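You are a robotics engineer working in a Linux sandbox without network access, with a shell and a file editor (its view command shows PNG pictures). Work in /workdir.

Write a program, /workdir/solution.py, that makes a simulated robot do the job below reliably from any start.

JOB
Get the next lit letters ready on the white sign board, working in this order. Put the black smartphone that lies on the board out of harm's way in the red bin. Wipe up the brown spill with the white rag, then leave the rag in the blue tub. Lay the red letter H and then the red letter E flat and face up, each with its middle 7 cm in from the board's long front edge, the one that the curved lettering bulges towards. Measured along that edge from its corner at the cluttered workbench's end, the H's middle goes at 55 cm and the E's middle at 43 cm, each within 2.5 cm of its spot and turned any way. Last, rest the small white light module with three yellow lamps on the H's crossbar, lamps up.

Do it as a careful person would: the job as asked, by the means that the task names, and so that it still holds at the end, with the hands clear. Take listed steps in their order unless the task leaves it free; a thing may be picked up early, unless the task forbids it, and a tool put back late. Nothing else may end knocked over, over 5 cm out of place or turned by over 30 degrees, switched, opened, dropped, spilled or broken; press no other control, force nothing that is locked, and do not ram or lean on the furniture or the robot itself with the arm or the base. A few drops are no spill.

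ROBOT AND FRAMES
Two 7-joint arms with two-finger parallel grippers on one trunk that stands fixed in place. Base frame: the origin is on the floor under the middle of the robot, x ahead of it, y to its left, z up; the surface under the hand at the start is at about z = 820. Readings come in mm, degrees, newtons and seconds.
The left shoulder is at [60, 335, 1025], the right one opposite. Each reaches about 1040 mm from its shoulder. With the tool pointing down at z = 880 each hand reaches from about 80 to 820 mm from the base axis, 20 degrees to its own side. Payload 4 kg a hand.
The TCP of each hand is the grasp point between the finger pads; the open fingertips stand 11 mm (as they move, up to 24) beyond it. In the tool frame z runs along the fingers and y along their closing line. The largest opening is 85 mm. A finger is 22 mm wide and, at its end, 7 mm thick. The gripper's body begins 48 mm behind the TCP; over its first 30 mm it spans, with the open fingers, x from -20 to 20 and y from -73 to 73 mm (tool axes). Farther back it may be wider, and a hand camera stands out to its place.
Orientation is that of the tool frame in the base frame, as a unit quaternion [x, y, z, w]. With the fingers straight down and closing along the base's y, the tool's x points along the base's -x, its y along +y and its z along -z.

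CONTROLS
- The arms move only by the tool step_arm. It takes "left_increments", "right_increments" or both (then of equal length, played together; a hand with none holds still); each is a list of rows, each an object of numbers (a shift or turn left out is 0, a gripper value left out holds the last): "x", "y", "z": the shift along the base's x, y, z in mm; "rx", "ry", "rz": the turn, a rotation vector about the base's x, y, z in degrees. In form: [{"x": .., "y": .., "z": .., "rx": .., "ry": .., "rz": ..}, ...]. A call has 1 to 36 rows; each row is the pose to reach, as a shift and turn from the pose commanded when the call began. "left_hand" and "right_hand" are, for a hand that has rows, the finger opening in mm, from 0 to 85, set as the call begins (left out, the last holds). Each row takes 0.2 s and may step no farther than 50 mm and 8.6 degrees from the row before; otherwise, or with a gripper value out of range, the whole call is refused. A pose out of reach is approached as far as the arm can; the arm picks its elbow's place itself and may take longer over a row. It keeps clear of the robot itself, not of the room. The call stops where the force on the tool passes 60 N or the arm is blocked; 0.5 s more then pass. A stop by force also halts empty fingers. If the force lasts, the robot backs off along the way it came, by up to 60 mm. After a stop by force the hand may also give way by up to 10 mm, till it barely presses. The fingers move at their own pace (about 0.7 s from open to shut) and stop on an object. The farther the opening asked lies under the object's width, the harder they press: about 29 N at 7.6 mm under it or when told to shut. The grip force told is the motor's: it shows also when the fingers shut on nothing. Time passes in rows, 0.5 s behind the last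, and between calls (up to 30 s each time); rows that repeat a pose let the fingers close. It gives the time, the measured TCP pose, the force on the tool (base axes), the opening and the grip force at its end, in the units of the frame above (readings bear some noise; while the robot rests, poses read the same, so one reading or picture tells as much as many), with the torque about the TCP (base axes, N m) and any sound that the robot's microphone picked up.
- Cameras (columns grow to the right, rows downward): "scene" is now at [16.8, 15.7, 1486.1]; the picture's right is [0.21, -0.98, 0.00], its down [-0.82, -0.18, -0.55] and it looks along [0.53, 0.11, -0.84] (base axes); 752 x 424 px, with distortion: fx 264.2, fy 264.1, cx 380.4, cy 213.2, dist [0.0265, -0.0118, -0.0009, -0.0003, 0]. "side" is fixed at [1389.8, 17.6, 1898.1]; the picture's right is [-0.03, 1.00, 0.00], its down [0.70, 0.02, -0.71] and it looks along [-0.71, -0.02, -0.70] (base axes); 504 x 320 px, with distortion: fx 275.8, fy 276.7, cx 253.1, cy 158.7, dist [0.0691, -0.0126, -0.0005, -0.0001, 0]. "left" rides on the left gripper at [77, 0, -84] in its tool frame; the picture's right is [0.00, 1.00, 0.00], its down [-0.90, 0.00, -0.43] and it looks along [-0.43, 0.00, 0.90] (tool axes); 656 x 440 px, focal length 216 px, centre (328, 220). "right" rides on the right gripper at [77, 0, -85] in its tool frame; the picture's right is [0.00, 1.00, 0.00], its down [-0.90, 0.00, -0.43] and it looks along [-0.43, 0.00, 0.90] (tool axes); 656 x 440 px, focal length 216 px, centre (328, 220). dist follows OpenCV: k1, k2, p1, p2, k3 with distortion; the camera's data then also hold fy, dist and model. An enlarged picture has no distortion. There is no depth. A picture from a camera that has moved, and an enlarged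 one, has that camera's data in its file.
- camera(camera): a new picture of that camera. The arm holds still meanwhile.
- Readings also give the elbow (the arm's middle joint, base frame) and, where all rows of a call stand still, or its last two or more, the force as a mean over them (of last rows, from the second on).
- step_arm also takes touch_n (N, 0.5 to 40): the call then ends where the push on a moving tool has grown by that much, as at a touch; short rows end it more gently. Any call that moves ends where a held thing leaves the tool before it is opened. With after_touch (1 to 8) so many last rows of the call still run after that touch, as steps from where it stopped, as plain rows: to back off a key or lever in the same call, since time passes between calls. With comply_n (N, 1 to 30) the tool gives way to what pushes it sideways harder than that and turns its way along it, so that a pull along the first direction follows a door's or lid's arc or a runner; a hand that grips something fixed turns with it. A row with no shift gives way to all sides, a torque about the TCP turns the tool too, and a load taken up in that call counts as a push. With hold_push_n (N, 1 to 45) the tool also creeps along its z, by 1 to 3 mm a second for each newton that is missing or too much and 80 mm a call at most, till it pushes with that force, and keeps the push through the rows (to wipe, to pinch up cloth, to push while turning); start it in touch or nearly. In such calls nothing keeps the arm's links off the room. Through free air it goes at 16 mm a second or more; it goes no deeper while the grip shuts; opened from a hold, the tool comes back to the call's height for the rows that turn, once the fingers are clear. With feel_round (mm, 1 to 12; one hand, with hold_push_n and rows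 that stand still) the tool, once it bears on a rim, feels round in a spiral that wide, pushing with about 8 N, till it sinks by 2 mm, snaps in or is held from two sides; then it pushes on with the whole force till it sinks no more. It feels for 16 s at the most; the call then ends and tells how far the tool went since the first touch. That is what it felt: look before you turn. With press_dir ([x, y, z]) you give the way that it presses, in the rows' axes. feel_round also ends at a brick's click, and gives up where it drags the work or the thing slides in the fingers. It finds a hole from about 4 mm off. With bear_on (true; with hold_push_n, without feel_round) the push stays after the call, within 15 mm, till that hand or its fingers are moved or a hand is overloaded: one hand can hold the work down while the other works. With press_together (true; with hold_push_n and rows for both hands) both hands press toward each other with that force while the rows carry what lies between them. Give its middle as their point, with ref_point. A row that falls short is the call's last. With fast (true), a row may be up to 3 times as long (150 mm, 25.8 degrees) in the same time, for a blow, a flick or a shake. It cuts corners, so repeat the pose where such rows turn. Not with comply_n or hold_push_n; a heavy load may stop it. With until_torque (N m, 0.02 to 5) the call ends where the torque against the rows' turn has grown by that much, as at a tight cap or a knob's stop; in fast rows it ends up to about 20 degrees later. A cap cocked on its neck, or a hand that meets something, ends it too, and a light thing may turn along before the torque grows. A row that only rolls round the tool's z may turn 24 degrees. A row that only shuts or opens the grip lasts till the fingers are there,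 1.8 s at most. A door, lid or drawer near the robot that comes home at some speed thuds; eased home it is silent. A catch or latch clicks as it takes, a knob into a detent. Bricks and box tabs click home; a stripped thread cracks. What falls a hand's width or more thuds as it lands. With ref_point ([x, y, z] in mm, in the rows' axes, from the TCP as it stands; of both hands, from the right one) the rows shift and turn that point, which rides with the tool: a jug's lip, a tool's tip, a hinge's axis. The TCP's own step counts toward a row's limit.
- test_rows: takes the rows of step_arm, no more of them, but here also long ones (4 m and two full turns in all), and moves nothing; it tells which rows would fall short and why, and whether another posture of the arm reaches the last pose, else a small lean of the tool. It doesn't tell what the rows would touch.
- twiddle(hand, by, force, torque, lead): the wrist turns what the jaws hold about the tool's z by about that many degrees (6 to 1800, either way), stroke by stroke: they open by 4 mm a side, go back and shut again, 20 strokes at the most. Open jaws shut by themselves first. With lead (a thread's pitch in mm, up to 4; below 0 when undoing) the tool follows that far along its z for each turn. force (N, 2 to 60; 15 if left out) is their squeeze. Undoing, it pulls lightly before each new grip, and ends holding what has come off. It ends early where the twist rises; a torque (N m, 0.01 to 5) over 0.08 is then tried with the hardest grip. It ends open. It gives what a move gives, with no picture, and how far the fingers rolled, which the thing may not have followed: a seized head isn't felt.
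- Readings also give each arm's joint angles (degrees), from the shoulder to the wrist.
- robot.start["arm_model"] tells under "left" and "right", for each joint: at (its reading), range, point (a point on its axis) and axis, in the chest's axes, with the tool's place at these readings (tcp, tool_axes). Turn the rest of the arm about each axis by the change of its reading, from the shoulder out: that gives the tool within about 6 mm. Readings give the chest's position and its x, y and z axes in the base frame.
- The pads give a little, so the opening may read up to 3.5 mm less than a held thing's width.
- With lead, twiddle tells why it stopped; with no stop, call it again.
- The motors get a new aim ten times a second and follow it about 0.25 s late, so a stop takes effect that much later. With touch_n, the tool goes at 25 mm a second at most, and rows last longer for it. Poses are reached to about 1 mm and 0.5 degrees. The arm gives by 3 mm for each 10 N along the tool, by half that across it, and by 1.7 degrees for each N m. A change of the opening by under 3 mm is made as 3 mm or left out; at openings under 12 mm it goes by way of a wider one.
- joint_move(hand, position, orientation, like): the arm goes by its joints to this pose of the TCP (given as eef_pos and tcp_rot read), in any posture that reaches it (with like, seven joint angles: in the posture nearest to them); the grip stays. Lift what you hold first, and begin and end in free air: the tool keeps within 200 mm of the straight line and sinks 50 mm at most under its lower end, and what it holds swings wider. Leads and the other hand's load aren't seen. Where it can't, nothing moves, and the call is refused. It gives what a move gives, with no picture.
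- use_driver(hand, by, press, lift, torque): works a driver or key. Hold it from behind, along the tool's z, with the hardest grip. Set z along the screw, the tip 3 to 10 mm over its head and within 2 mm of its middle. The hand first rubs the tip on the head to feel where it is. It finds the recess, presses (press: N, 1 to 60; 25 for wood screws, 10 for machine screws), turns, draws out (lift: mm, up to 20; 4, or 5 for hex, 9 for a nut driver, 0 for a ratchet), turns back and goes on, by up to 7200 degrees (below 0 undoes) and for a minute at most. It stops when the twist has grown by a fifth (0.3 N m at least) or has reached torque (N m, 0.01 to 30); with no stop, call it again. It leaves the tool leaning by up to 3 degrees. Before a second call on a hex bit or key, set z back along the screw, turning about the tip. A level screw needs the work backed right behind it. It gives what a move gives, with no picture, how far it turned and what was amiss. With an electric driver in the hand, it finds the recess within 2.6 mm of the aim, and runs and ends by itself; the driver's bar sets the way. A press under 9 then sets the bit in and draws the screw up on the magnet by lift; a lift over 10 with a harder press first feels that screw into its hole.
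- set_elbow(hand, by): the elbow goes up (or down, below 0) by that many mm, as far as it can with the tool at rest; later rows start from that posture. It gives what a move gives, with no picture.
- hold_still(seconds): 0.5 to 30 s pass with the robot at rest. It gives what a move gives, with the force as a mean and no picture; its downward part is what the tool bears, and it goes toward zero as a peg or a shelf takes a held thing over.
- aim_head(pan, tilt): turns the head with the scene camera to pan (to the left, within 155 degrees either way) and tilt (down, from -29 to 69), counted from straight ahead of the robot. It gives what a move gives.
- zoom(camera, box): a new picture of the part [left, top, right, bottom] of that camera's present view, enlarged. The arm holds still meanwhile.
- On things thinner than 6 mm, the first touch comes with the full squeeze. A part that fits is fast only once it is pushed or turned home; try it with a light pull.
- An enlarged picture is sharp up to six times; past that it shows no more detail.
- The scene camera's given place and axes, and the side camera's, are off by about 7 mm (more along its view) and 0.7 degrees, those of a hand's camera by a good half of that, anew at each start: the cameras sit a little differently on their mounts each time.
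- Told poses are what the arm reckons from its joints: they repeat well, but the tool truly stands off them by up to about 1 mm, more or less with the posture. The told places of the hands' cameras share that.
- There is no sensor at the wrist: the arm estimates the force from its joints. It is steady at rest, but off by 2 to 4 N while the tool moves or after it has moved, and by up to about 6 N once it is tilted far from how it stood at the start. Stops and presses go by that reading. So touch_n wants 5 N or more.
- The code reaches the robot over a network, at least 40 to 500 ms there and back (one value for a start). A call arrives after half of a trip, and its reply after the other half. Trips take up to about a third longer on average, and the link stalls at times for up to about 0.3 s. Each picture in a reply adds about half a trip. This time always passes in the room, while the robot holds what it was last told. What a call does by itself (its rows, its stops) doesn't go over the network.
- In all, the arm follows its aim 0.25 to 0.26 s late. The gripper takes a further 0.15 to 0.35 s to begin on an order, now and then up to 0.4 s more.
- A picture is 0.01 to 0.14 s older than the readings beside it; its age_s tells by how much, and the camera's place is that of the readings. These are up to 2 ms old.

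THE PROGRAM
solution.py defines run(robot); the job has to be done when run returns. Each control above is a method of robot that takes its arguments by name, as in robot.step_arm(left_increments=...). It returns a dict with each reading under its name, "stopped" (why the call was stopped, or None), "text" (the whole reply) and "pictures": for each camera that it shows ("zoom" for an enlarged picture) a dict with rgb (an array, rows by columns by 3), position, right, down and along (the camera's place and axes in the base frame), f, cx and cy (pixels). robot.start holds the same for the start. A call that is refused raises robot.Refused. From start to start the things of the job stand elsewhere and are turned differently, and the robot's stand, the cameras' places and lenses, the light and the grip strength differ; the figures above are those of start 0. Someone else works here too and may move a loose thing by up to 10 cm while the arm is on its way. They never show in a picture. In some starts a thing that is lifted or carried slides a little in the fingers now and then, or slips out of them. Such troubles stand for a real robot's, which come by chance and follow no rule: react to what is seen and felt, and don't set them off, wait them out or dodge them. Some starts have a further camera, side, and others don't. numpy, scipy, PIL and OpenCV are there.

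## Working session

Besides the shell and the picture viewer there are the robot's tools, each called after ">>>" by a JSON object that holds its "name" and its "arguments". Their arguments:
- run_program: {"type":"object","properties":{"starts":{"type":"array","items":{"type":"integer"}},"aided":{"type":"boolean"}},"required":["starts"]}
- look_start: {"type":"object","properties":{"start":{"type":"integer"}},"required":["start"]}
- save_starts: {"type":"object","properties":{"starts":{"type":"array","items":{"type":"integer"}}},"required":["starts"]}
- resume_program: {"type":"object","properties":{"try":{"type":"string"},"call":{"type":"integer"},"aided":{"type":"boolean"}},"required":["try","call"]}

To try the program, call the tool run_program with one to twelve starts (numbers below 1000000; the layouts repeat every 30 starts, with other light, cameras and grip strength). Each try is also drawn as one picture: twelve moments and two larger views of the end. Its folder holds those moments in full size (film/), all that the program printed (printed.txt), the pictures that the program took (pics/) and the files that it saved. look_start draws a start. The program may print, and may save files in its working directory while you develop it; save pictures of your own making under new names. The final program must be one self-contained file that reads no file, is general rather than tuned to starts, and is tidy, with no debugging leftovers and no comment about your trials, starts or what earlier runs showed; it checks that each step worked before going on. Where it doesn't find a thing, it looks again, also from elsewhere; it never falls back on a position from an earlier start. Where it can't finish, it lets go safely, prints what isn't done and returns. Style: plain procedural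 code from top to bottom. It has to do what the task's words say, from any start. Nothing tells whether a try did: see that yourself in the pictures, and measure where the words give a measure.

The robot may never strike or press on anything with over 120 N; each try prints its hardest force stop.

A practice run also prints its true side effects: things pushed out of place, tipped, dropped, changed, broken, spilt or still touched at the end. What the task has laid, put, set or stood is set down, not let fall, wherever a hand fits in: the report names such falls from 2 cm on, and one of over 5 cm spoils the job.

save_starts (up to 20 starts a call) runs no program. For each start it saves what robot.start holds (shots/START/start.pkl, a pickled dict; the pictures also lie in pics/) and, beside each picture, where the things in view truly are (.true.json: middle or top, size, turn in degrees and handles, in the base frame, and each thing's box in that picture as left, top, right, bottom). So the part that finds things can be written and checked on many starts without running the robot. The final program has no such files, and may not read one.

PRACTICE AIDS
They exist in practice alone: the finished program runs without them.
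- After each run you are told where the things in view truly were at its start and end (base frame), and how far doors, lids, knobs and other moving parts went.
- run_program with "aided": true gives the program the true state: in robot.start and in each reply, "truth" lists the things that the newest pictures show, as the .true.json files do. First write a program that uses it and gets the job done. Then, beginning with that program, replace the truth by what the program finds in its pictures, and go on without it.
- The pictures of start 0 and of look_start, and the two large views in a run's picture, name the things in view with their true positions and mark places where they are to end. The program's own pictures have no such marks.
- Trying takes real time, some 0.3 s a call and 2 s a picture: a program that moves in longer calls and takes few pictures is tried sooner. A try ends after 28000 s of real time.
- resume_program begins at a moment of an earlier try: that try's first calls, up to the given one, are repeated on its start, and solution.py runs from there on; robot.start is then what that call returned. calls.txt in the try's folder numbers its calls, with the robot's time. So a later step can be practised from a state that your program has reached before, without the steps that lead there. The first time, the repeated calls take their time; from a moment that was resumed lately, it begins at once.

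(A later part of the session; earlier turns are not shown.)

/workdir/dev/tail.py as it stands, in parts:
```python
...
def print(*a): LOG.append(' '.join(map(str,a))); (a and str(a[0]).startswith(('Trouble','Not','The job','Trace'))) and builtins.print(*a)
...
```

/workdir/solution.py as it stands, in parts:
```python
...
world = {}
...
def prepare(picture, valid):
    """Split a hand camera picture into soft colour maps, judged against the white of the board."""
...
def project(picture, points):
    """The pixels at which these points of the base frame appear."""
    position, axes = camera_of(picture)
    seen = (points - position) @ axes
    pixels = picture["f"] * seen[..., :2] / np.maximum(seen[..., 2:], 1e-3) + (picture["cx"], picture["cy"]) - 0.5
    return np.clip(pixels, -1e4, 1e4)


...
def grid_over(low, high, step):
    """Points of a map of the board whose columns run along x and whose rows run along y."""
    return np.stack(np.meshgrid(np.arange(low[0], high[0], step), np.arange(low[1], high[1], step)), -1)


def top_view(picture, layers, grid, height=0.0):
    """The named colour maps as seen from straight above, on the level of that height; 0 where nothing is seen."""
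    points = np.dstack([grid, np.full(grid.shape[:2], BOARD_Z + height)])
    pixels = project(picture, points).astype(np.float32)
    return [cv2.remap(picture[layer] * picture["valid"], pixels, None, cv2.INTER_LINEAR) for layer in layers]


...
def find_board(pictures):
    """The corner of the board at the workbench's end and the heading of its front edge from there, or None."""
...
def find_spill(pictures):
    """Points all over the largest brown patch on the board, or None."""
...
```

>>> {"name": "run_program", "arguments": {"starts": [522,523,524,525,526,527,528,529,530,531,532,533]}}

```text
start 522: the program ran to its end; ended at 398 s after 199 calls; force stops 0; side effects: none; picture: runs/040_start522/film.png
truly, at the start (base frame, mm): black smartphone middle [664.0, 565.0, 825.0], turned 177.0 degrees; parts bin middle [476.0, 719.0, 884.0], turned 75.0 degrees; white rag middle [505.0, 298.0, 827.0], its own corners [[437.0, 293.0, 822.0], [458.0, 268.0, 821.0], [540.0, 241.0, 821.0], [508.0, 239.0, 827.0]], 52% lying open; blue plastic tub middle [704.0, 353.0, 843.0], turned 12.0 degrees; red letter h middle [260.0, 756.0, 825.0], turned -90.0 degrees; sign board top [590.0, 350.0, 820.0], turned -90.0 degrees; red letter e middle [220.0, 673.0, 825.0], turned -90.0 degrees; light module middle [584.0, 439.0, 822.0], turned -153.0 degrees; curled blue liner scrap middle [355.0, 31.0, 834.0], its own corners [[388.0, -42.0, 837.0], [385.0, 61.0, 829.0], [389.0, 63.0, 827.0], [388.0, -37.0, 837.0]], 66% lying open; blue backing liner middle [485.0, 60.0, 829.0], its own corners [[412.0, 71.0, 826.0], [830.0, 196.0, 823.0], [830.0, 196.0, 829.0], [411.0, 67.0, 822.0]], 99% lying open; self-adhesive light strip middle [484.0, 60.0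, 829.0], its own corners [[452.0, 55.0, 821.0], [831.0, 195.0, 823.0], [831.0, 195.0, 829.0], [451.0, 51.0, 821.0]], 98% lying open
truly, at the end (base frame, mm): black smartphone middle [483.0, 720.0, 830.0], turned 75.0 degrees; parts bin middle [477.0, 720.0, 884.0], turned 76.0 degrees; white rag middle [701.0, 353.0, 835.0], its own corners [[651.0, 339.0, 824.0], [674.0, 323.0, 826.0], [734.0, 322.0, 824.0], [712.0, 316.0, 824.0]], 30% lying open; blue plastic tub middle [704.0, 353.0, 843.0], turned 12.0 degrees; red letter h middle [247.0, 291.0, 825.0], turned 170.0 degrees; sign board top [590.0, 350.0, 820.0], turned -90.0 degrees; red letter e middle [248.0, 171.0, 825.0], turned 50.0 degrees; light module middle [247.0, 292.0, 832.0], turned 169.0 degrees; curled blue liner scrap middle [355.0, 31.0, 834.0], its own corners [[388.0, -42.0, 837.0], [385.0, 61.0, 829.0], [389.0, 63.0, 827.0], [388.0, -37.0, 837.0]], 66% lying open; self-adhesive light strip middle [484.0, 60.0, 829.0], its own corners [[452.0, 55.0, 821.0], [831.0, 195.0, 823.0], [831.0, 195.0, 829.0], [451.0, 51.0, 821.0]], 98% lying open; blue backing liner middle [485.0, 60.0, 829.0], its own corners [[412.0, 71.0, 826.0], [830.0, 196.0, 823.0], [830.0, 196.0, 829.0], [411.0, 67.0, 822.0]], 99% lying open
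truly, parts that move: black smartphone side button slides from 0 (shut) to 1 (open) mm: -0 at the start, -0 to -0 on the way, -0 at the end
Trouble: the H is no longer in the fingers.
The job is done.

start 523: the program ran to its end; ended at 421 s after 181 calls; force stops 0; side effects: none; picture: runs/040_start523/film.png
truly, at the start (base frame, mm): black smartphone middle [665.0, 470.0, 825.0], turned 4.0 degrees; parts bin middle [557.0, 792.0, 883.0], turned -164.0 degrees; white rag middle [505.0, 298.0, 827.0], its own corners [[437.0, 293.0, 822.0], [458.0, 268.0, 821.0], [540.0, 241.0, 821.0], [508.0, 239.0, 827.0]], 52% lying open; blue plastic tub middle [670.0, 290.0, 843.0], turned -90.0 degrees; red letter h middle [279.0, 753.0, 825.0], turned -90.0 degrees; sign board top [590.0, 350.0, 820.0], turned -90.0 degrees; red letter e middle [229.0, 566.0, 825.0], turned -90.0 degrees; light module middle [318.0, 618.0, 822.0], turned -9.0 degrees; blue backing liner middle [485.0, 60.0, 829.0], its own corners [[412.0, 71.0, 826.0], [830.0, 196.0, 823.0], [830.0, 196.0, 829.0], [411.0, 67.0, 822.0]], 99% lying open; self-adhesive light strip middle [484.0, 60.0, 829.0], its own corners [[452.0, 55.0, 821.0], [831.0, 195.0, 823.0], [831.0, 195.0, 829.0], [451.0, 50.0, 821.0]], 98% lying open; curled blue liner scrap middle [355.0, 31.0, 834.0], its own corners [[388.0, -42.0, 837.0], [385.0, 61.0, 829.0], [389.0, 63.0, 827.0], [388.0, -37.0, 837.0]], 66% lying open
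truly, at the end (base frame, mm): black smartphone middle [555.0, 800.0, 830.0], turned 16.0 degrees; parts bin middle [557.0, 792.0, 883.0], turned -164.0 degrees; white rag middle [670.0, 288.0, 836.0], its own corners [[616.0, 292.0, 825.0], [643.0, 261.0, 824.0], [700.0, 266.0, 824.0], [677.0, 245.0, 824.0]], 29% lying open; blue plastic tub middle [670.0, 290.0, 843.0], turned -90.0 degrees; red letter h middle [247.0, 289.0, 826.0], turned -100.0 degrees; sign board top [590.0, 350.0, 820.0], turned -90.0 degrees; red letter e middle [248.0, 168.0, 825.0], turned -130.0 degrees; light module middle [248.0, 289.0, 833.0], turned -100.0 degrees; curled blue liner scrap middle [355.0, 31.0, 834.0], its own corners [[388.0, -42.0, 837.0], [385.0, 61.0, 829.0], [389.0, 63.0, 827.0], [388.0, -37.0, 837.0]], 66% lying open; self-adhesive light strip middle [484.0, 60.0, 829.0], its own corners [[452.0, 55.0, 821.0], [831.0, 195.0, 823.0], [831.0, 195.0, 829.0], [451.0, 50.0, 821.0]], 98% lying open; blue backing liner middle [485.0, 60.0, 829.0], its own corners [[412.0, 71.0, 826.0], [830.0, 196.0, 823.0], [830.0, 196.0, 829.0], [411.0, 67.0, 822.0]], 99% lying open
truly, parts that move: black smartphone side button slides from 0 (shut) to 1 (open) mm: -0 at the start, -0 to -0 on the way, -0 at the end
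The job is done.

start 524: the program ran to its end; ended at 385 s after 174 calls; force stops 0; side effects: none; picture: runs/040_start524/film.png
truly, at the start (base frame, mm): black smartphone middle [621.0, 427.0, 825.0], turned -73.0 degrees; parts bin middle [525.0, 614.0, 883.0], turned -105.0 degrees; white rag middle [505.0, 198.0, 827.0], its own corners [[437.0, 193.0, 822.0], [458.0, 168.0, 821.0], [540.0, 141.0, 821.0], [508.0, 139.0, 827.0]], 52% lying open; blue plastic tub middle [661.0, 193.0, 843.0], turned 96.0 degrees; red letter h middle [297.0, 640.0, 825.0], turned -90.0 degrees; sign board top [590.0, 250.0, 820.0], turned -90.0 degrees; red letter e middle [242.0, 497.0, 825.0], turned -90.0 degrees; light module middle [426.0, 273.0, 822.0], turned 172.0 degrees; curled blue liner scrap middle [355.0, -69.0, 834.0], its own corners [[388.0, -142.0, 837.0], [385.0, -39.0, 829.0], [389.0, -37.0, 827.0], [388.0, -137.0, 837.0]], 66% lying open; self-adhesive light strip middle [484.0, -40.0, 829.0], its own corners [[452.0, -45.0, 821.0], [831.0, 95.0, 823.0], [831.0, 95.0, 829.0], [451.0, -50.0, 821.0]], 98% lying open; blue backing liner middle [485.0, -40.0, 829.0], its own corners [[412.0, -29.0, 826.0], [830.0, 96.0, 823.0], [830.0, 96.0, 829.0], [411.0, -33.0, 822.0]], 99% lying open
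truly, at the end (base frame, mm): black smartphone middle [510.0, 617.0, 830.0], turned -105.0 degrees; parts bin middle [525.0, 613.0, 883.0], turned -105.0 degrees; white rag middle [656.0, 194.0, 837.0], its own corners [[611.0, 165.0, 842.0], [633.0, 163.0, 827.0], [690.0, 162.0, 824.0], [673.0, 161.0, 832.0]], 26% lying open; blue plastic tub middle [661.0, 193.0, 843.0], turned 96.0 degrees; red letter h middle [248.0, 189.0, 826.0], turned -131.0 degrees; sign board top [590.0, 250.0, 820.0], turned -90.0 degrees; red letter e middle [250.0, 68.0, 825.0], turned -130.0 degrees; light module middle [248.0, 191.0, 833.0], turned -130.0 degrees; curled blue liner scrap middle [355.0, -69.0, 834.0], its own corners [[388.0, -142.0, 837.0], [385.0, -39.0, 829.0], [389.0, -37.0, 827.0], [388.0, -137.0, 837.0]], 66% lying open; self-adhesive light strip middle [484.0, -40.0, 829.0], its own corners [[452.0, -45.0, 821.0], [831.0, 95.0, 823.0], [831.0, 95.0, 829.0], [451.0, -50.0, 821.0]], 98% lying open; blue backing liner middle [485.0, -40.0, 829.0], its own corners [[412.0, -29.0, 826.0], [830.0, 96.0, 823.0], [830.0, 96.0, 829.0], [411.0, -33.0, 822.0]], 99% lying open
truly, parts that move: black smartphone side button slides from 0 (shut) to 1 (open) mm: -0 at the start, -0 to -0 on the way, -0 at the end
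The job is done.

start 525: the program ran to its end; ended at 414 s after 220 calls; force stops 0; side effects: none; picture: runs/040_start525/film.png
truly, at the start (base frame, mm): black smartphone middle [717.0, 274.0, 825.0], turned -120.0 degrees; parts bin middle [937.0, 580.0, 882.0], turned 111.0 degrees; white rag middle [555.0, 98.0, 827.0], its own corners [[487.0, 93.0, 822.0], [508.0, 68.0, 821.0], [590.0, 41.0, 821.0], [558.0, 39.0, 827.0]], 52% lying open; blue plastic tub middle [732.0, 74.0, 843.0], turned -173.0 degrees; red letter h middle [347.0, 514.0, 825.0], turned -90.0 degrees; sign board top [640.0, 150.0, 820.0], turned -90.0 degrees; red letter e middle [288.0, 256.0, 825.0], turned -90.0 degrees; light module middle [241.0, 177.0, 822.0], turned -116.0 degrees; curled blue liner scrap middle [405.0, -169.0, 834.0], its own corners [[438.0, -242.0, 837.0], [435.0, -139.0, 829.0], [439.0, -137.0, 827.0], [438.0, -237.0, 837.0]], 66% lying open; blue backing liner middle [535.0, -140.0, 829.0], its own corners [[462.0, -129.0, 826.0], [880.0, -4.0, 823.0], [880.0, -4.0, 829.0], [461.0, -133.0, 822.0]], 99% lying open; self-adhesive light strip middle [534.0, -140.0, 829.0], its own corners [[502.0, -145.0, 821.0], [881.0, -5.0, 823.0], [881.0, -5.0, 829.0], [501.0, -150.0, 821.0]], 98% lying open
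truly, at the end (base frame, mm): black smartphone middle [944.0, 582.0, 829.0], turned -68.0 degrees; parts bin middle [941.0, 581.0, 883.0], turned 111.0 degrees; white rag middle [730.0, 74.0, 837.0], its own corners [[679.0, 55.0, 839.0], [699.0, 49.0, 824.0], [767.0, 48.0, 824.0], [752.0, 37.0, 832.0]], 25% lying open; blue plastic tub middle [732.0, 74.0, 843.0], turned -173.0 degrees; red letter h middle [299.0, 86.0, 825.0], turned -140.0 degrees; sign board top [640.0, 150.0, 820.0], turned -90.0 degrees; red letter e middle [299.0, -32.0, 825.0], turned 110.0 degrees; light module middle [296.0, 85.0, 832.0], turned 40.0 degrees; curled blue liner scrap middle [405.0, -169.0, 834.0], its own corners [[438.0, -242.0, 837.0], [435.0, -139.0, 829.0], [439.0, -137.0, 827.0], [438.0, -237.0, 837.0]], 66% lying open; self-adhesive light strip middle [534.0, -140.0, 829.0], its own corners [[502.0, -145.0, 821.0], [881.0, -5.0, 823.0], [881.0, -5.0, 829.0], [501.0, -150.0, 821.0]], 98% lying open; blue backing liner middle [535.0, -140.0, 829.0], its own corners [[462.0, -129.0, 826.0], [880.0, -4.0, 823.0], [880.0, -4.0, 829.0], [461.0, -133.0, 822.0]], 99% lying open
truly, parts that move: black smartphone side button slides from 0 (shut) to 1 (open) mm: -0 at the start, -0 to -0 on the way, -0 at the end
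Trouble: the H is no longer in the fingers.
The job is done.

start 526: the program ran to its end; ended at 383 s after 188 calls; force stops 0; side effects: none; picture: runs/040_start526/film.png
truly, at the start (base frame, mm): black smartphone middle [613.0, 315.0, 825.0], turned 102.0 degrees; parts bin middle [657.0, 695.0, 882.0], turned 96.0 degrees; white rag middle [505.0, 148.0, 827.0], its own corners [[437.0, 143.0, 822.0], [458.0, 118.0, 821.0], [540.0, 91.0, 821.0], [508.0, 89.0, 827.0]], 52% lying open; blue plastic tub middle [666.0, 154.0, 843.0], turned 98.0 degrees; red letter h middle [280.0, 567.0, 825.0], turned -90.0 degrees; sign board top [590.0, 200.0, 820.0], turned -90.0 degrees; red letter e middle [256.0, 306.0, 826.0], turned -90.0 degrees; light module middle [499.0, 462.0, 822.0], turned 142.0 degrees; curled blue liner scrap middle [355.0, -119.0, 834.0], its own corners [[388.0, -192.0, 837.0], [385.0, -89.0, 829.0], [389.0, -87.0, 827.0], [388.0, -187.0, 837.0]], 66% lying open; self-adhesive light strip middle [484.0, -90.0, 829.0], its own corners [[452.0, -95.0, 821.0], [831.0, 45.0, 823.0], [831.0, 45.0, 829.0], [451.0, -100.0, 821.0]], 98% lying open; blue backing liner middle [485.0, -90.0, 829.0], its own corners [[412.0, -79.0, 826.0], [830.0, 46.0, 823.0], [830.0, 46.0, 829.0], [411.0, -83.0, 822.0]], 99% lying open
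truly, at the end (base frame, mm): black smartphone middle [658.0, 696.0, 829.0], turned 96.0 degrees; parts bin middle [657.0, 696.0, 883.0], turned 96.0 degrees; white rag middle [663.0, 153.0, 837.0], its own corners [[612.0, 134.0, 839.0], [640.0, 122.0, 825.0], [699.0, 127.0, 824.0], [674.0, 124.0, 831.0]], 26% lying open; blue plastic tub middle [666.0, 154.0, 843.0], turned 98.0 degrees; red letter h middle [249.0, 139.0, 825.0], turned -140.0 degrees; sign board top [590.0, 200.0, 820.0], turned -90.0 degrees; red letter e middle [250.0, 19.0, 825.0], turned 109.0 degrees; light module middle [249.0, 138.0, 832.0], turned -140.0 degrees; curled blue liner scrap middle [355.0, -119.0, 834.0], its own corners [[388.0, -192.0, 837.0], [385.0, -89.0, 829.0], [389.0, -87.0, 827.0], [388.0, -187.0, 837.0]], 66% lying open; self-adhesive light strip middle [484.0, -90.0, 829.0], its own corners [[452.0, -95.0, 821.0], [831.0, 45.0, 823.0], [831.0, 45.0, 829.0], [451.0, -100.0, 821.0]], 98% lying open; blue backing liner middle [485.0, -90.0, 829.0], its own corners [[412.0, -79.0, 826.0], [830.0, 46.0, 823.0], [830.0, 46.0, 829.0], [411.0, -83.0, 822.0]], 99% lying open
truly, parts that move: black smartphone side button slides from 0 (shut) to 1 (open) mm: -0 at the start, -0 to -0 on the way, -0 at the end
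The job is done.

start 527: the program ran to its end; ended at 455 s after 205 calls; force stops 0; side effects: none; picture: runs/040_start527/film.png
truly, at the start (base frame, mm): black smartphone middle [474.0, 452.0, 825.0], turned 70.0 degrees; parts bin middle [801.0, 643.0, 883.0], turned -106.0 degrees; white rag middle [455.0, 98.0, 827.0], its own corners [[387.0, 93.0, 822.0], [408.0, 68.0, 821.0], [490.0, 41.0, 821.0], [458.0, 39.0, 827.0]], 52% lying open; blue plastic tub middle [620.0, 90.0, 843.0], turned -90.0 degrees; red letter h middle [249.0, 357.0, 826.0], turned -90.0 degrees; sign board top [540.0, 150.0, 820.0], turned -90.0 degrees; red letter e middle [199.0, 205.0, 826.0], turned -90.0 degrees; light module middle [298.0, 234.0, 822.0], turned -49.0 degrees; blue backing liner middle [435.0, -140.0, 829.0], its own corners [[362.0, -129.0, 826.0], [780.0, -4.0, 823.0], [780.0, -4.0, 829.0], [361.0, -133.0, 822.0]], 99% lying open; self-adhesive light strip middle [434.0, -140.0, 829.0], its own corners [[402.0, -145.0, 821.0], [781.0, -5.0, 823.0], [781.0, -5.0, 829.0], [401.0, -150.0, 821.0]], 98% lying open; curled blue liner scrap middle [305.0, -169.0, 834.0], its own corners [[338.0, -242.0, 837.0], [335.0, -139.0, 829.0], [339.0, -137.0, 827.0], [338.0, -237.0, 837.0]], 66% lying open
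truly, at the end (base frame, mm): black smartphone middle [790.0, 652.0, 829.0], turned -106.0 degrees; parts bin middle [800.0, 646.0, 883.0], turned -106.0 degrees; white rag middle [617.0, 90.0, 836.0], its own corners [[567.0, 68.0, 842.0], [588.0, 63.0, 824.0], [657.0, 58.0, 824.0], [623.0, 49.0, 835.0]], 28% lying open; blue plastic tub middle [620.0, 90.0, 843.0], turned -90.0 degrees; red letter h middle [198.0, 90.0, 825.0], turned -150.0 degrees; sign board top [540.0, 150.0, 820.0], turned -90.0 degrees; red letter e middle [198.0, -31.0, 825.0], turned 120.0 degrees; light module middle [198.0, 89.0, 832.0], turned -150.0 degrees; curled blue liner scrap middle [305.0, -169.0, 834.0], its own corners [[338.0, -242.0, 837.0], [335.0, -139.0, 829.0], [339.0, -137.0, 827.0], [338.0, -237.0, 837.0]], 66% lying open; self-adhesive light strip middle [434.0, -140.0, 829.0], its own corners [[402.0, -145.0, 821.0], [781.0, -5.0, 823.0], [781.0, -5.0, 829.0], [401.0, -150.0, 821.0]], 98% lying open; blue backing liner middle [435.0, -140.0, 829.0], its own corners [[362.0, -129.0, 826.0], [780.0, -4.0, 823.0], [780.0, -4.0, 829.0], [361.0, -133.0, 822.0]], 99% lying open
truly, parts that move: black smartphone side button slides from 0 (shut) to 1 (open) mm: -0 at the start, -0 to -0 on the way, -0 at the end
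The job is done.

start 528: the program ran to its end; ended at 394 s after 200 calls; force stops 0; side effects: none; picture: runs/040_start528/film.png
truly, at the start (base frame, mm): black smartphone middle [670.0, 344.0, 825.0], turned 23.0 degrees; parts bin middle [758.0, 695.0, 883.0], turned -166.0 degrees; white rag middle [505.0, 148.0, 827.0], its own corners [[437.0, 143.0, 822.0], [458.0, 118.0, 821.0], [540.0, 91.0, 821.0], [508.0, 89.0, 827.0]], 52% lying open; blue plastic tub middle [670.0, 140.0, 843.0], turned -90.0 degrees; red letter h middle [297.0, 661.0, 825.0], turned -90.0 degrees; sign board top [590.0, 200.0, 820.0], turned -90.0 degrees; red letter e middle [244.0, 415.0, 825.0], turned -90.0 degrees; light module middle [381.0, 497.0, 823.0], turned -158.0 degrees; curled blue liner scrap middle [355.0, -119.0, 834.0], its own corners [[388.0, -192.0, 837.0], [385.0, -89.0, 829.0], [389.0, -87.0, 827.0], [388.0, -187.0, 837.0]], 66% lying open; self-adhesive light strip middle [484.0, -90.0, 829.0], its own corners [[452.0, -95.0, 821.0], [831.0, 45.0, 823.0], [831.0, 45.0, 829.0], [451.0, -100.0, 821.0]], 98% lying open; blue backing liner middle [485.0, -90.0, 829.0], its own corners [[412.0, -79.0, 826.0], [830.0, 46.0, 823.0], [830.0, 46.0, 829.0], [411.0, -83.0, 822.0]], 99% lying open
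truly, at the end (base frame, mm): black smartphone middle [761.0, 699.0, 830.0], turned -166.0 degrees; parts bin middle [760.0, 695.0, 883.0], turned -166.0 degrees; white rag middle [668.0, 146.0, 838.0], its own corners [[620.0, 118.0, 827.0], [646.0, 119.0, 824.0], [718.0, 121.0, 827.0], [699.0, 120.0, 824.0]], 25% lying open; blue plastic tub middle [670.0, 140.0, 843.0], turned -90.0 degrees; red letter h middle [248.0, 141.0, 825.0], turned -140.0 degrees; sign board top [590.0, 200.0, 820.0], turned -90.0 degrees; red letter e middle [247.0, 20.0, 825.0], turned 110.0 degrees; light module middle [247.0, 143.0, 832.0], turned -140.0 degrees; curled blue liner scrap middle [355.0, -119.0, 834.0], its own corners [[388.0, -192.0, 837.0], [385.0, -89.0, 829.0], [389.0, -87.0, 827.0], [388.0, -187.0, 837.0]], 66% lying open; self-adhesive light strip middle [484.0, -90.0, 829.0], its own corners [[452.0, -95.0, 821.0], [831.0, 45.0, 823.0], [831.0, 45.0, 829.0], [451.0, -100.0, 821.0]], 98% lying open; blue backing liner middle [485.0, -90.0, 829.0], its own corners [[412.0, -79.0, 826.0], [830.0, 46.0, 823.0], [830.0, 46.0, 829.0], [411.0, -83.0, 822.0]], 99% lying open
truly, parts that move: black smartphone side button slides from 0 (shut) to 1 (open) mm: -0 at the start, -0 to -0 on the way, -0 at the end
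The job is done.

start 529: the program ran to its end; ended at 348 s after 173 calls; force stops 0; side effects: none; picture: runs/040_start529/film.png
truly, at the start (base frame, mm): black smartphone middle [734.0, 317.0, 825.0], turned -176.0 degrees; parts bin middle [736.0, 665.0, 883.0], turned 160.0 degrees; white rag middle [505.0, 148.0, 827.0], its own corners [[437.0, 143.0, 822.0], [458.0, 118.0, 821.0], [540.0, 91.0, 821.0], [508.0, 89.0, 827.0]], 52% lying open; blue plastic tub middle [655.0, 137.0, 843.0], turned -79.0 degrees; red letter h middle [278.0, 560.0, 825.0], turned -90.0 degrees; sign board top [590.0, 200.0, 820.0], turned -90.0 degrees; red letter e middle [262.0, 448.0, 825.0], turned -90.0 degrees; light module middle [390.0, 164.0, 822.0], turned -176.0 degrees; curled blue liner scrap middle [355.0, -119.0, 834.0], its own corners [[388.0, -192.0, 837.0], [385.0, -89.0, 829.0], [389.0, -87.0, 827.0], [388.0, -187.0, 837.0]], 66% lying open; self-adhesive light strip middle [484.0, -90.0, 829.0], its own corners [[452.0, -95.0, 821.0], [831.0, 45.0, 823.0], [831.0, 45.0, 829.0], [451.0, -100.0, 821.0]], 98% lying open; blue backing liner middle [485.0, -90.0, 829.0], its own corners [[412.0, -79.0, 826.0], [830.0, 46.0, 823.0], [830.0, 46.0, 829.0], [411.0, -83.0, 822.0]], 99% lying open
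truly, at the end (base frame, mm): black smartphone middle [740.0, 662.0, 829.0], turned -20.0 degrees; parts bin middle [736.0, 664.0, 883.0], turned 160.0 degrees; white rag middle [653.0, 139.0, 836.0], its own corners [[601.0, 122.0, 834.0], [623.0, 112.0, 825.0], [683.0, 97.0, 827.0], [674.0, 102.0, 827.0]], 26% lying open; blue plastic tub middle [655.0, 137.0, 843.0], turned -79.0 degrees; red letter h middle [248.0, 138.0, 825.0], turned -140.0 degrees; sign board top [590.0, 200.0, 820.0], turned -90.0 degrees; red letter e middle [252.0, 18.0, 825.0], turned 110.0 degrees; light module middle [249.0, 136.0, 832.0], turned -140.0 degrees; curled blue liner scrap middle [355.0, -119.0, 834.0], its own corners [[388.0, -192.0, 837.0], [385.0, -89.0, 829.0], [389.0, -87.0, 827.0], [388.0, -187.0, 837.0]], 66% lying open; self-adhesive light strip middle [484.0, -90.0, 829.0], its own corners [[452.0, -95.0, 821.0], [831.0, 45.0, 823.0], [831.0, 45.0, 829.0], [451.0, -100.0, 821.0]], 98% lying open; blue backing liner middle [485.0, -90.0, 829.0], its own corners [[412.0, -79.0, 826.0], [830.0, 46.0, 823.0], [830.0, 46.0, 829.0], [411.0, -83.0, 822.0]], 99% lying open
truly, parts that move: black smartphone side button slides from 0 (shut) to 1 (open) mm: -0 at the start, -0 to -0 on the way, -0 at the end
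The job is done.

start 530: the program ran to its end; ended at 395 s after 196 calls; force stops 0; side effects: none; picture: runs/040_start530/film.png
truly, at the start (base frame, mm): black smartphone middle [596.0, 499.0, 825.0], turned 105.0 degrees; parts bin middle [650.0, 681.0, 882.0], turned -77.0 degrees; white rag middle [455.0, 248.0, 827.0], its own corners [[387.0, 243.0, 822.0], [408.0, 218.0, 821.0], [490.0, 191.0, 821.0], [458.0, 189.0, 827.0]], 52% lying open; blue plastic tub middle [643.0, 348.0, 843.0], turned 4.0 degrees; red letter h middle [244.0, 705.0, 825.0], turned -90.0 degrees; sign board top [540.0, 300.0, 820.0], turned -90.0 degrees; red letter e middle [192.0, 555.0, 825.0], turned -90.0 degrees; light module middle [328.0, 497.0, 823.0], turned 148.0 degrees; blue backing liner middle [435.0, 10.0, 829.0], its own corners [[362.0, 21.0, 826.0], [780.0, 146.0, 823.0], [780.0, 146.0, 829.0], [361.0, 17.0, 822.0]], 99% lying open; self-adhesive light strip middle [434.0, 10.0, 829.0], its own corners [[402.0, 5.0, 821.0], [781.0, 145.0, 823.0], [781.0, 145.0, 829.0], [401.0, 0.0, 821.0]], 98% lying open; curled blue liner scrap middle [305.0, -19.0, 834.0], its own corners [[338.0, -92.0, 837.0], [335.0, 11.0, 829.0], [339.0, 13.0, 827.0], [338.0, -87.0, 837.0]], 66% lying open
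truly, at the end (base frame, mm): black smartphone middle [625.0, 677.0, 829.0], turned 103.0 degrees; parts bin middle [650.0, 682.0, 883.0], turned -77.0 degrees; white rag middle [644.0, 347.0, 836.0], its own corners [[586.0, 332.0, 852.0], [602.0, 321.0, 825.0], [673.0, 323.0, 824.0], [659.0, 308.0, 826.0]], 30% lying open; blue plastic tub middle [643.0, 348.0, 843.0], turned 4.0 degrees; red letter h middle [203.0, 238.0, 826.0], turned -120.0 degrees; sign board top [540.0, 300.0, 820.0], turned -90.0 degrees; red letter e middle [197.0, 121.0, 825.0], turned -140.0 degrees; light module middle [204.0, 241.0, 833.0], turned 61.0 degrees; curled blue liner scrap middle [305.0, -19.0, 834.0], its own corners [[338.0, -92.0, 837.0], [335.0, 11.0, 829.0], [339.0, 13.0, 827.0], [338.0, -87.0, 837.0]], 66% lying open; self-adhesive light strip middle [434.0, 10.0, 829.0], its own corners [[402.0, 5.0, 821.0], [781.0, 145.0, 823.0], [781.0, 145.0, 829.0], [401.0, 0.0, 821.0]], 98% lying open; blue backing liner middle [435.0, 10.0, 829.0], its own corners [[362.0, 21.0, 826.0], [780.0, 146.0, 823.0], [780.0, 146.0, 829.0], [361.0, 17.0, 822.0]], 99% lying open; small black relay middle [604.0, -624.0, 814.0], turned -86.0 degrees
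truly, parts that move: black smartphone side button slides from 0 (shut) to 1 (open) mm: -0 at the start, -0 to -0 on the way, -0 at the end
The job is done.

start 531: the program ran to its end; ended at 463 s after 226 calls; force stops 0; side effects: none; picture: runs/040_start531/film.png
truly, at the start (base frame, mm): black smartphone middle [704.0, 307.0, 825.0], turned 124.0 degrees; parts bin middle [818.0, 665.0, 883.0], turned 147.0 degrees; white rag middle [505.0, 148.0, 827.0], its own corners [[437.0, 143.0, 822.0], [458.0, 118.0, 821.0], [540.0, 91.0, 821.0], [508.0, 89.0, 827.0]], 52% lying open; blue plastic tub middle [670.0, 140.0, 843.0], turned -90.0 degrees; red letter h middle [295.0, 607.0, 825.0], turned -90.0 degrees; sign board top [590.0, 200.0, 820.0], turned -90.0 degrees; red letter e middle [253.0, 393.0, 825.0], turned -90.0 degrees; light module middle [493.0, 284.0, 822.0], turned -54.0 degrees; curled blue liner scrap middle [355.0, -119.0, 834.0], its own corners [[388.0, -192.0, 837.0], [385.0, -89.0, 829.0], [389.0, -87.0, 827.0], [388.0, -187.0, 837.0]], 66% lying open; self-adhesive light strip middle [484.0, -90.0, 829.0], its own corners [[452.0, -95.0, 821.0], [831.0, 45.0, 823.0], [831.0, 45.0, 829.0], [451.0, -100.0, 821.0]], 98% lying open; blue backing liner middle [485.0, -90.0, 829.0], its own corners [[412.0, -79.0, 826.0], [830.0, 46.0, 823.0], [830.0, 46.0, 829.0], [411.0, -83.0, 822.0]], 99% lying open
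truly, at the end (base frame, mm): black smartphone middle [823.0, 667.0, 829.0], turned 147.0 degrees; parts bin middle [818.0, 666.0, 883.0], turned 147.0 degrees; white rag middle [666.0, 138.0, 837.0], its own corners [[616.0, 120.0, 844.0], [636.0, 110.0, 829.0], [690.0, 100.0, 824.0], [691.0, 104.0, 832.0]], 27% lying open; blue plastic tub middle [670.0, 140.0, 843.0], turned -90.0 degrees; red letter h middle [248.0, 137.0, 825.0], turned -140.0 degrees; sign board top [590.0, 200.0, 820.0], turned -90.0 degrees; red letter e middle [246.0, 18.0, 825.0], turned 110.0 degrees; light module middle [247.0, 137.0, 832.0], turned 40.0 degrees; curled blue liner scrap middle [355.0, -119.0, 834.0], its own corners [[388.0, -192.0, 837.0], [385.0, -89.0, 829.0], [389.0, -87.0, 827.0], [388.0, -187.0, 837.0]], 66% lying open; self-adhesive light strip middle [484.0, -90.0, 829.0], its own corners [[452.0, -95.0, 821.0], [831.0, 45.0, 823.0], [831.0, 45.0, 829.0], [451.0, -100.0, 821.0]], 98% lying open; blue backing liner middle [485.0, -90.0, 829.0], its own corners [[412.0, -79.0, 826.0], [830.0, 46.0, 823.0], [830.0, 46.0, 829.0], [411.0, -83.0, 822.0]], 99% lying open
truly, parts that move: black smartphone side button slides from 0 (shut) to 1 (open) mm: -0 at the start, -0 to -0 on the way, -0 at the end
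The job is done.

start 532: the program ran to its end; ended at 519 s after 285 calls; force stops 0; side effects: none; picture: runs/040_start532/film.png
truly, at the start (base frame, mm): black smartphone middle [714.0, 441.0, 825.0], turned 108.0 degrees; parts bin middle [902.0, 791.0, 883.0], turned 140.0 degrees; white rag middle [555.0, 248.0, 827.0], its own corners [[487.0, 243.0, 822.0], [508.0, 218.0, 821.0], [590.0, 191.0, 821.0], [558.0, 189.0, 827.0]], 52% lying open; blue plastic tub middle [702.0, 256.0, 843.0], turned 82.0 degrees; red letter h middle [310.0, 711.0, 825.0], turned -90.0 degrees; sign board top [640.0, 300.0, 820.0], turned -90.0 degrees; red letter e middle [272.0, 473.0, 825.0], turned -90.0 degrees; light module middle [461.0, 394.0, 822.0], turned -27.0 degrees; curled blue liner scrap middle [405.0, -19.0, 834.0], its own corners [[438.0, -92.0, 837.0], [435.0, 11.0, 829.0], [439.0, 13.0, 827.0], [438.0, -87.0, 837.0]], 66% lying open; self-adhesive light strip middle [534.0, 10.0, 829.0], its own corners [[502.0, 5.0, 821.0], [881.0, 145.0, 823.0], [881.0, 145.0, 829.0], [501.0, 0.0, 821.0]], 98% lying open; blue backing liner middle [535.0, 10.0, 829.0], its own corners [[462.0, 21.0, 826.0], [880.0, 146.0, 823.0], [880.0, 146.0, 829.0], [461.0, 17.0, 822.0]], 99% lying open
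truly, at the end (base frame, mm): black smartphone middle [907.0, 796.0, 830.0], turned 140.0 degrees; parts bin middle [903.0, 793.0, 883.0], turned 140.0 degrees; white rag middle [701.0, 257.0, 836.0], its own corners [[642.0, 256.0, 852.0], [656.0, 240.0, 825.0], [724.0, 231.0, 825.0], [704.0, 217.0, 825.0]], 29% lying open; blue plastic tub middle [702.0, 256.0, 843.0], turned 82.0 degrees; red letter h middle [299.0, 239.0, 826.0], turned -110.0 degrees; sign board top [640.0, 300.0, 820.0], turned -90.0 degrees; red letter e middle [299.0, 118.0, 825.0], turned -130.0 degrees; light module middle [299.0, 240.0, 833.0], turned 70.0 degrees; curled blue liner scrap middle [405.0, -19.0, 834.0], its own corners [[438.0, -92.0, 837.0], [435.0, 11.0, 829.0], [439.0, 13.0, 827.0], [438.0, -87.0, 837.0]], 66% lying open; self-adhesive light strip middle [534.0, 10.0, 829.0], its own corners [[502.0, 5.0, 821.0], [881.0, 145.0, 823.0], [881.0, 145.0, 829.0], [501.0, 0.0, 821.0]], 98% lying open; blue backing liner middle [535.0, 10.0, 829.0], its own corners [[462.0, 21.0, 826.0], [880.0, 146.0, 823.0], [880.0, 146.0, 829.0], [461.0, 17.0, 822.0]], 99% lying open
truly, parts that move: black smartphone side button slides from 0 (shut) to 1 (open) mm: -0 at the start, -0 to -0 on the way, -0 at the end
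Trouble: the E is no longer in the fingers.
Trouble: the module is no longer in the fingers.
The job is done.

start 533: the program ran to its end; ended at 381 s after 194 calls; force stops 0; side effects: none; picture: runs/040_start533/film.png
truly, at the start (base frame, mm): black smartphone middle [623.0, 398.0, 825.0], turned 89.0 degrees; parts bin middle [769.0, 659.0, 883.0], turned -46.0 degrees; white rag middle [505.0, 148.0, 827.0], its own corners [[437.0, 143.0, 822.0], [458.0, 118.0, 821.0], [540.0, 91.0, 821.0], [508.0, 89.0, 827.0]], 52% lying open; blue plastic tub middle [698.0, 209.0, 843.0], turned -156.0 degrees; red letter h middle [283.0, 577.0, 825.0], turned -90.0 degrees; sign board top [590.0, 200.0, 820.0], turned -90.0 degrees; red letter e middle [265.0, 454.0, 825.0], turned -90.0 degrees; light module middle [368.0, 471.0, 823.0], turned 40.0 degrees; curled blue liner scrap middle [355.0, -119.0, 834.0], its own corners [[388.0, -192.0, 837.0], [385.0, -89.0, 829.0], [389.0, -87.0, 827.0], [388.0, -187.0, 837.0]], 66% lying open; self-adhesive light strip middle [484.0, -90.0, 829.0], its own corners [[452.0, -95.0, 821.0], [831.0, 45.0, 823.0], [831.0, 45.0, 829.0], [451.0, -100.0, 821.0]], 98% lying open; blue backing liner middle [485.0, -90.0, 829.0], its own corners [[412.0, -79.0, 826.0], [830.0, 46.0, 823.0], [830.0, 46.0, 829.0], [411.0, -83.0, 822.0]], 99% lying open
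truly, at the end (base frame, mm): black smartphone middle [755.0, 645.0, 829.0], turned 133.0 degrees; parts bin middle [769.0, 659.0, 883.0], turned -47.0 degrees; white rag middle [695.0, 211.0, 837.0], its own corners [[648.0, 181.0, 839.0], [672.0, 178.0, 824.0], [731.0, 182.0, 824.0], [721.0, 181.0, 833.0]], 26% lying open; blue plastic tub middle [698.0, 209.0, 843.0], turned -156.0 degrees; red letter h middle [248.0, 143.0, 825.0], turned -140.0 degrees; sign board top [590.0, 200.0, 820.0], turned -90.0 degrees; red letter e middle [250.0, 21.0, 825.0], turned -129.0 degrees; light module middle [248.0, 143.0, 832.0], turned 41.0 degrees; curled blue liner scrap middle [355.0, -119.0, 834.0], its own corners [[388.0, -192.0, 837.0], [385.0, -89.0, 829.0], [389.0, -87.0, 827.0], [388.0, -187.0, 837.0]], 66% lying open; self-adhesive light strip middle [484.0, -90.0, 829.0], its own corners [[452.0, -95.0, 821.0], [831.0, 45.0, 823.0], [831.0, 45.0, 829.0], [451.0, -100.0, 821.0]], 98% lying open; blue backing liner middle [485.0, -90.0, 829.0], its own corners [[412.0, -79.0, 826.0], [830.0, 46.0, 823.0], [830.0, 46.0, 829.0], [411.0, -83.0, 822.0]], 99% lying open
truly, parts that move: black smartphone side button slides from 0 (shut) to 1 (open) mm: -0 at the start, -0 to -0 on the way, -0 at the end
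The job is done.
```

```bash
cd /workdir/runs; ls 040_start522 040_start522/film; ls 040_start522/pics | tail -12; ls 040_start522/pics | wc -l; cat 040_start522/pics/$(ls 040_start522/pics | grep json | tail -1); cmp 040_start522/solution.py ../solution.py && echo same; cat 040_start5*/printed.txt
```

```text
040_start522:
calls.txt
film
film.png
pics
printed.txt
solution.py

040_start522/film:
00_0s.png
01_25s.png
02_56s.png
03_79s.png
04_99s.png
05_124s.png
06_150s.png
07_188s.png
08_222s.png
09_283s.png
10_336s.png
11_398s.png
216_left.json
216_left.png
218_left.json
218_left.png
223_left.json
223_left.png
226_left.json
226_left.png
232_left.json
232_left.png
234_left.json
234_left.png
128
{"position": [271.9, 287.7, 1017.5], "right": [-0.2263, -0.9741, 0.0007], "down": [-0.879, 0.2046, 0.4306], "along": [-0.4196, 0.0969, -0.9025], "f": 215.9, "cx": 328.0, "cy": 220.0, "age_s": 0.032}same
Trouble: the H is no longer in the fingers.
The job is done.
The job is done.
The job is done.
Trouble: the H is no longer in the fingers.
The job is done.
The job is done.
The job is done.
The job is done.
The job is done.
The job is done.
The job is done.
Trouble: the E is no longer in the fingers.
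Trouble: the module is no longer in the fingers.
The job is done.
The job is done.
```

View /workdir/runs/040_start532/film.png

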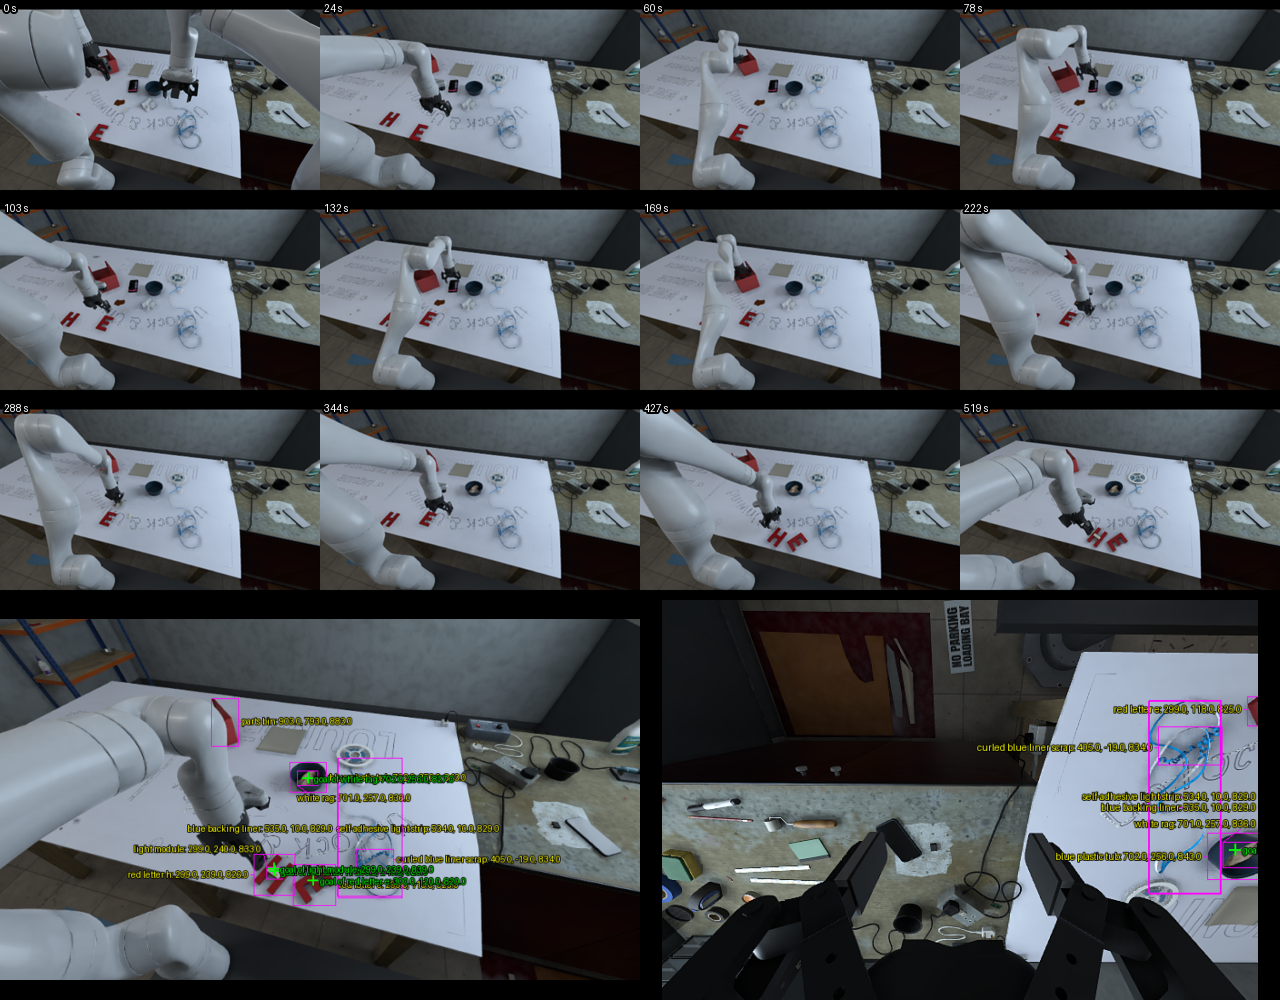

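```bash
cd /workdir/dev; cat > finalview.py <<'EOF'
# final builds: spill area before / after wiping (colour stretched), and the last close picture of the H
import sys, glob, json, pickle, numpy as np, cv2
sys.path.insert(0,'/workdir')
import solution as S
S.world['mount']=np.zeros(6)
def load(f):
    p=json.load(open(f)); p={k:np.array(v,float) if isinstance(v,list) else v for k,v in p.items()}
    p['rgb']=cv2.imread(f[:-5]+'.png')[...,::-1]; return p
ims=[]
for d in sorted(glob.glob('/workdir/runs/'+sys.argv[1]+'*')):
    P=[load(f) for f in sorted(glob.glob(d+'/pics/*_left.json'),key=lambda s:int(s.split('/')[-1].split('_')[0]))]
    sur=[]
    for p in P[1:8]:
        v=np.ones(p['rgb'].shape[:2],np.float32); v[260:]=0; sur.append(S.prepare(p,v))
    S.world['board']=S.find_board(sur)
    if S.world['board'] is None: S.world['board']=np.array([50,-600,90.])
    mid=S.find_spill(sur).mean(0); g=S.grid_over(mid-110,mid+110,1.1)
    I=[i for i,p in enumerate(P) if i>8 and abs(p['position'][2]-1150)<12 and np.abs(S.project(p,np.array([[*mid,820.]]))[0]-(328,100)).max()<70]
    row=[]
    for i in (I[0],I[-1]):
        q=dict(P[i],valid=np.ones((440,656),np.float32))
        im=np.dstack([S.top_view(dict(q,c=q['rgb'][...,k].astype(np.float32)),('c',),g)[0] for k in range(3)])
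        w=np.median(im.reshape(-1,3),0); gr=(im/w).mean(2,keepdims=True); row.append(np.clip((gr+3*(im/w-gr))*190,0,255))
    row.append(P[-1]['rgb'][60:300,208:448])
    im=np.hstack([cv2.resize(np.asarray(r,np.float32),(200,200)) for r in row]).astype(np.uint8)
    cv2.putText(im,d.split('start')[1],(3,14),0,.5,(0,0,255),2); ims.append(im); print(d[-3:],mid.round(),I)
while len(ims)%3: ims.append(np.zeros_like(ims[0]))
cv2.imwrite('m1.png',np.vstack([np.hstack(ims[i:i+3]) for i in range(0,len(ims),3)])[...,::-1])
EOF
python3 finalview.py 040; rm -rf /workdir/__pycache__
```

```text
522 [469. 516.] [27, 28, 29, 30]
523 [466. 522.] [30, 31, 32, 33]
524 [474. 418.] [27, 28, 29, 30]
525 [515. 315.] [35, 36, 37, 38]
526 [467. 365.] [31, 32, 33, 34]
527 [420. 312.] [33, 34, 35, 36]
528 [477. 374.] [32, 33, 34, 35]
529 [468. 363.] [26, 27, 28, 29]
530 [417. 469.] [34, 35, 36, 37]
531 [468. 369.] [40, 41, 42, 43]
532 [516. 468.] [41, 42, 43, 44]
533 [471. 372.] [32, 33, 34, 35]
```

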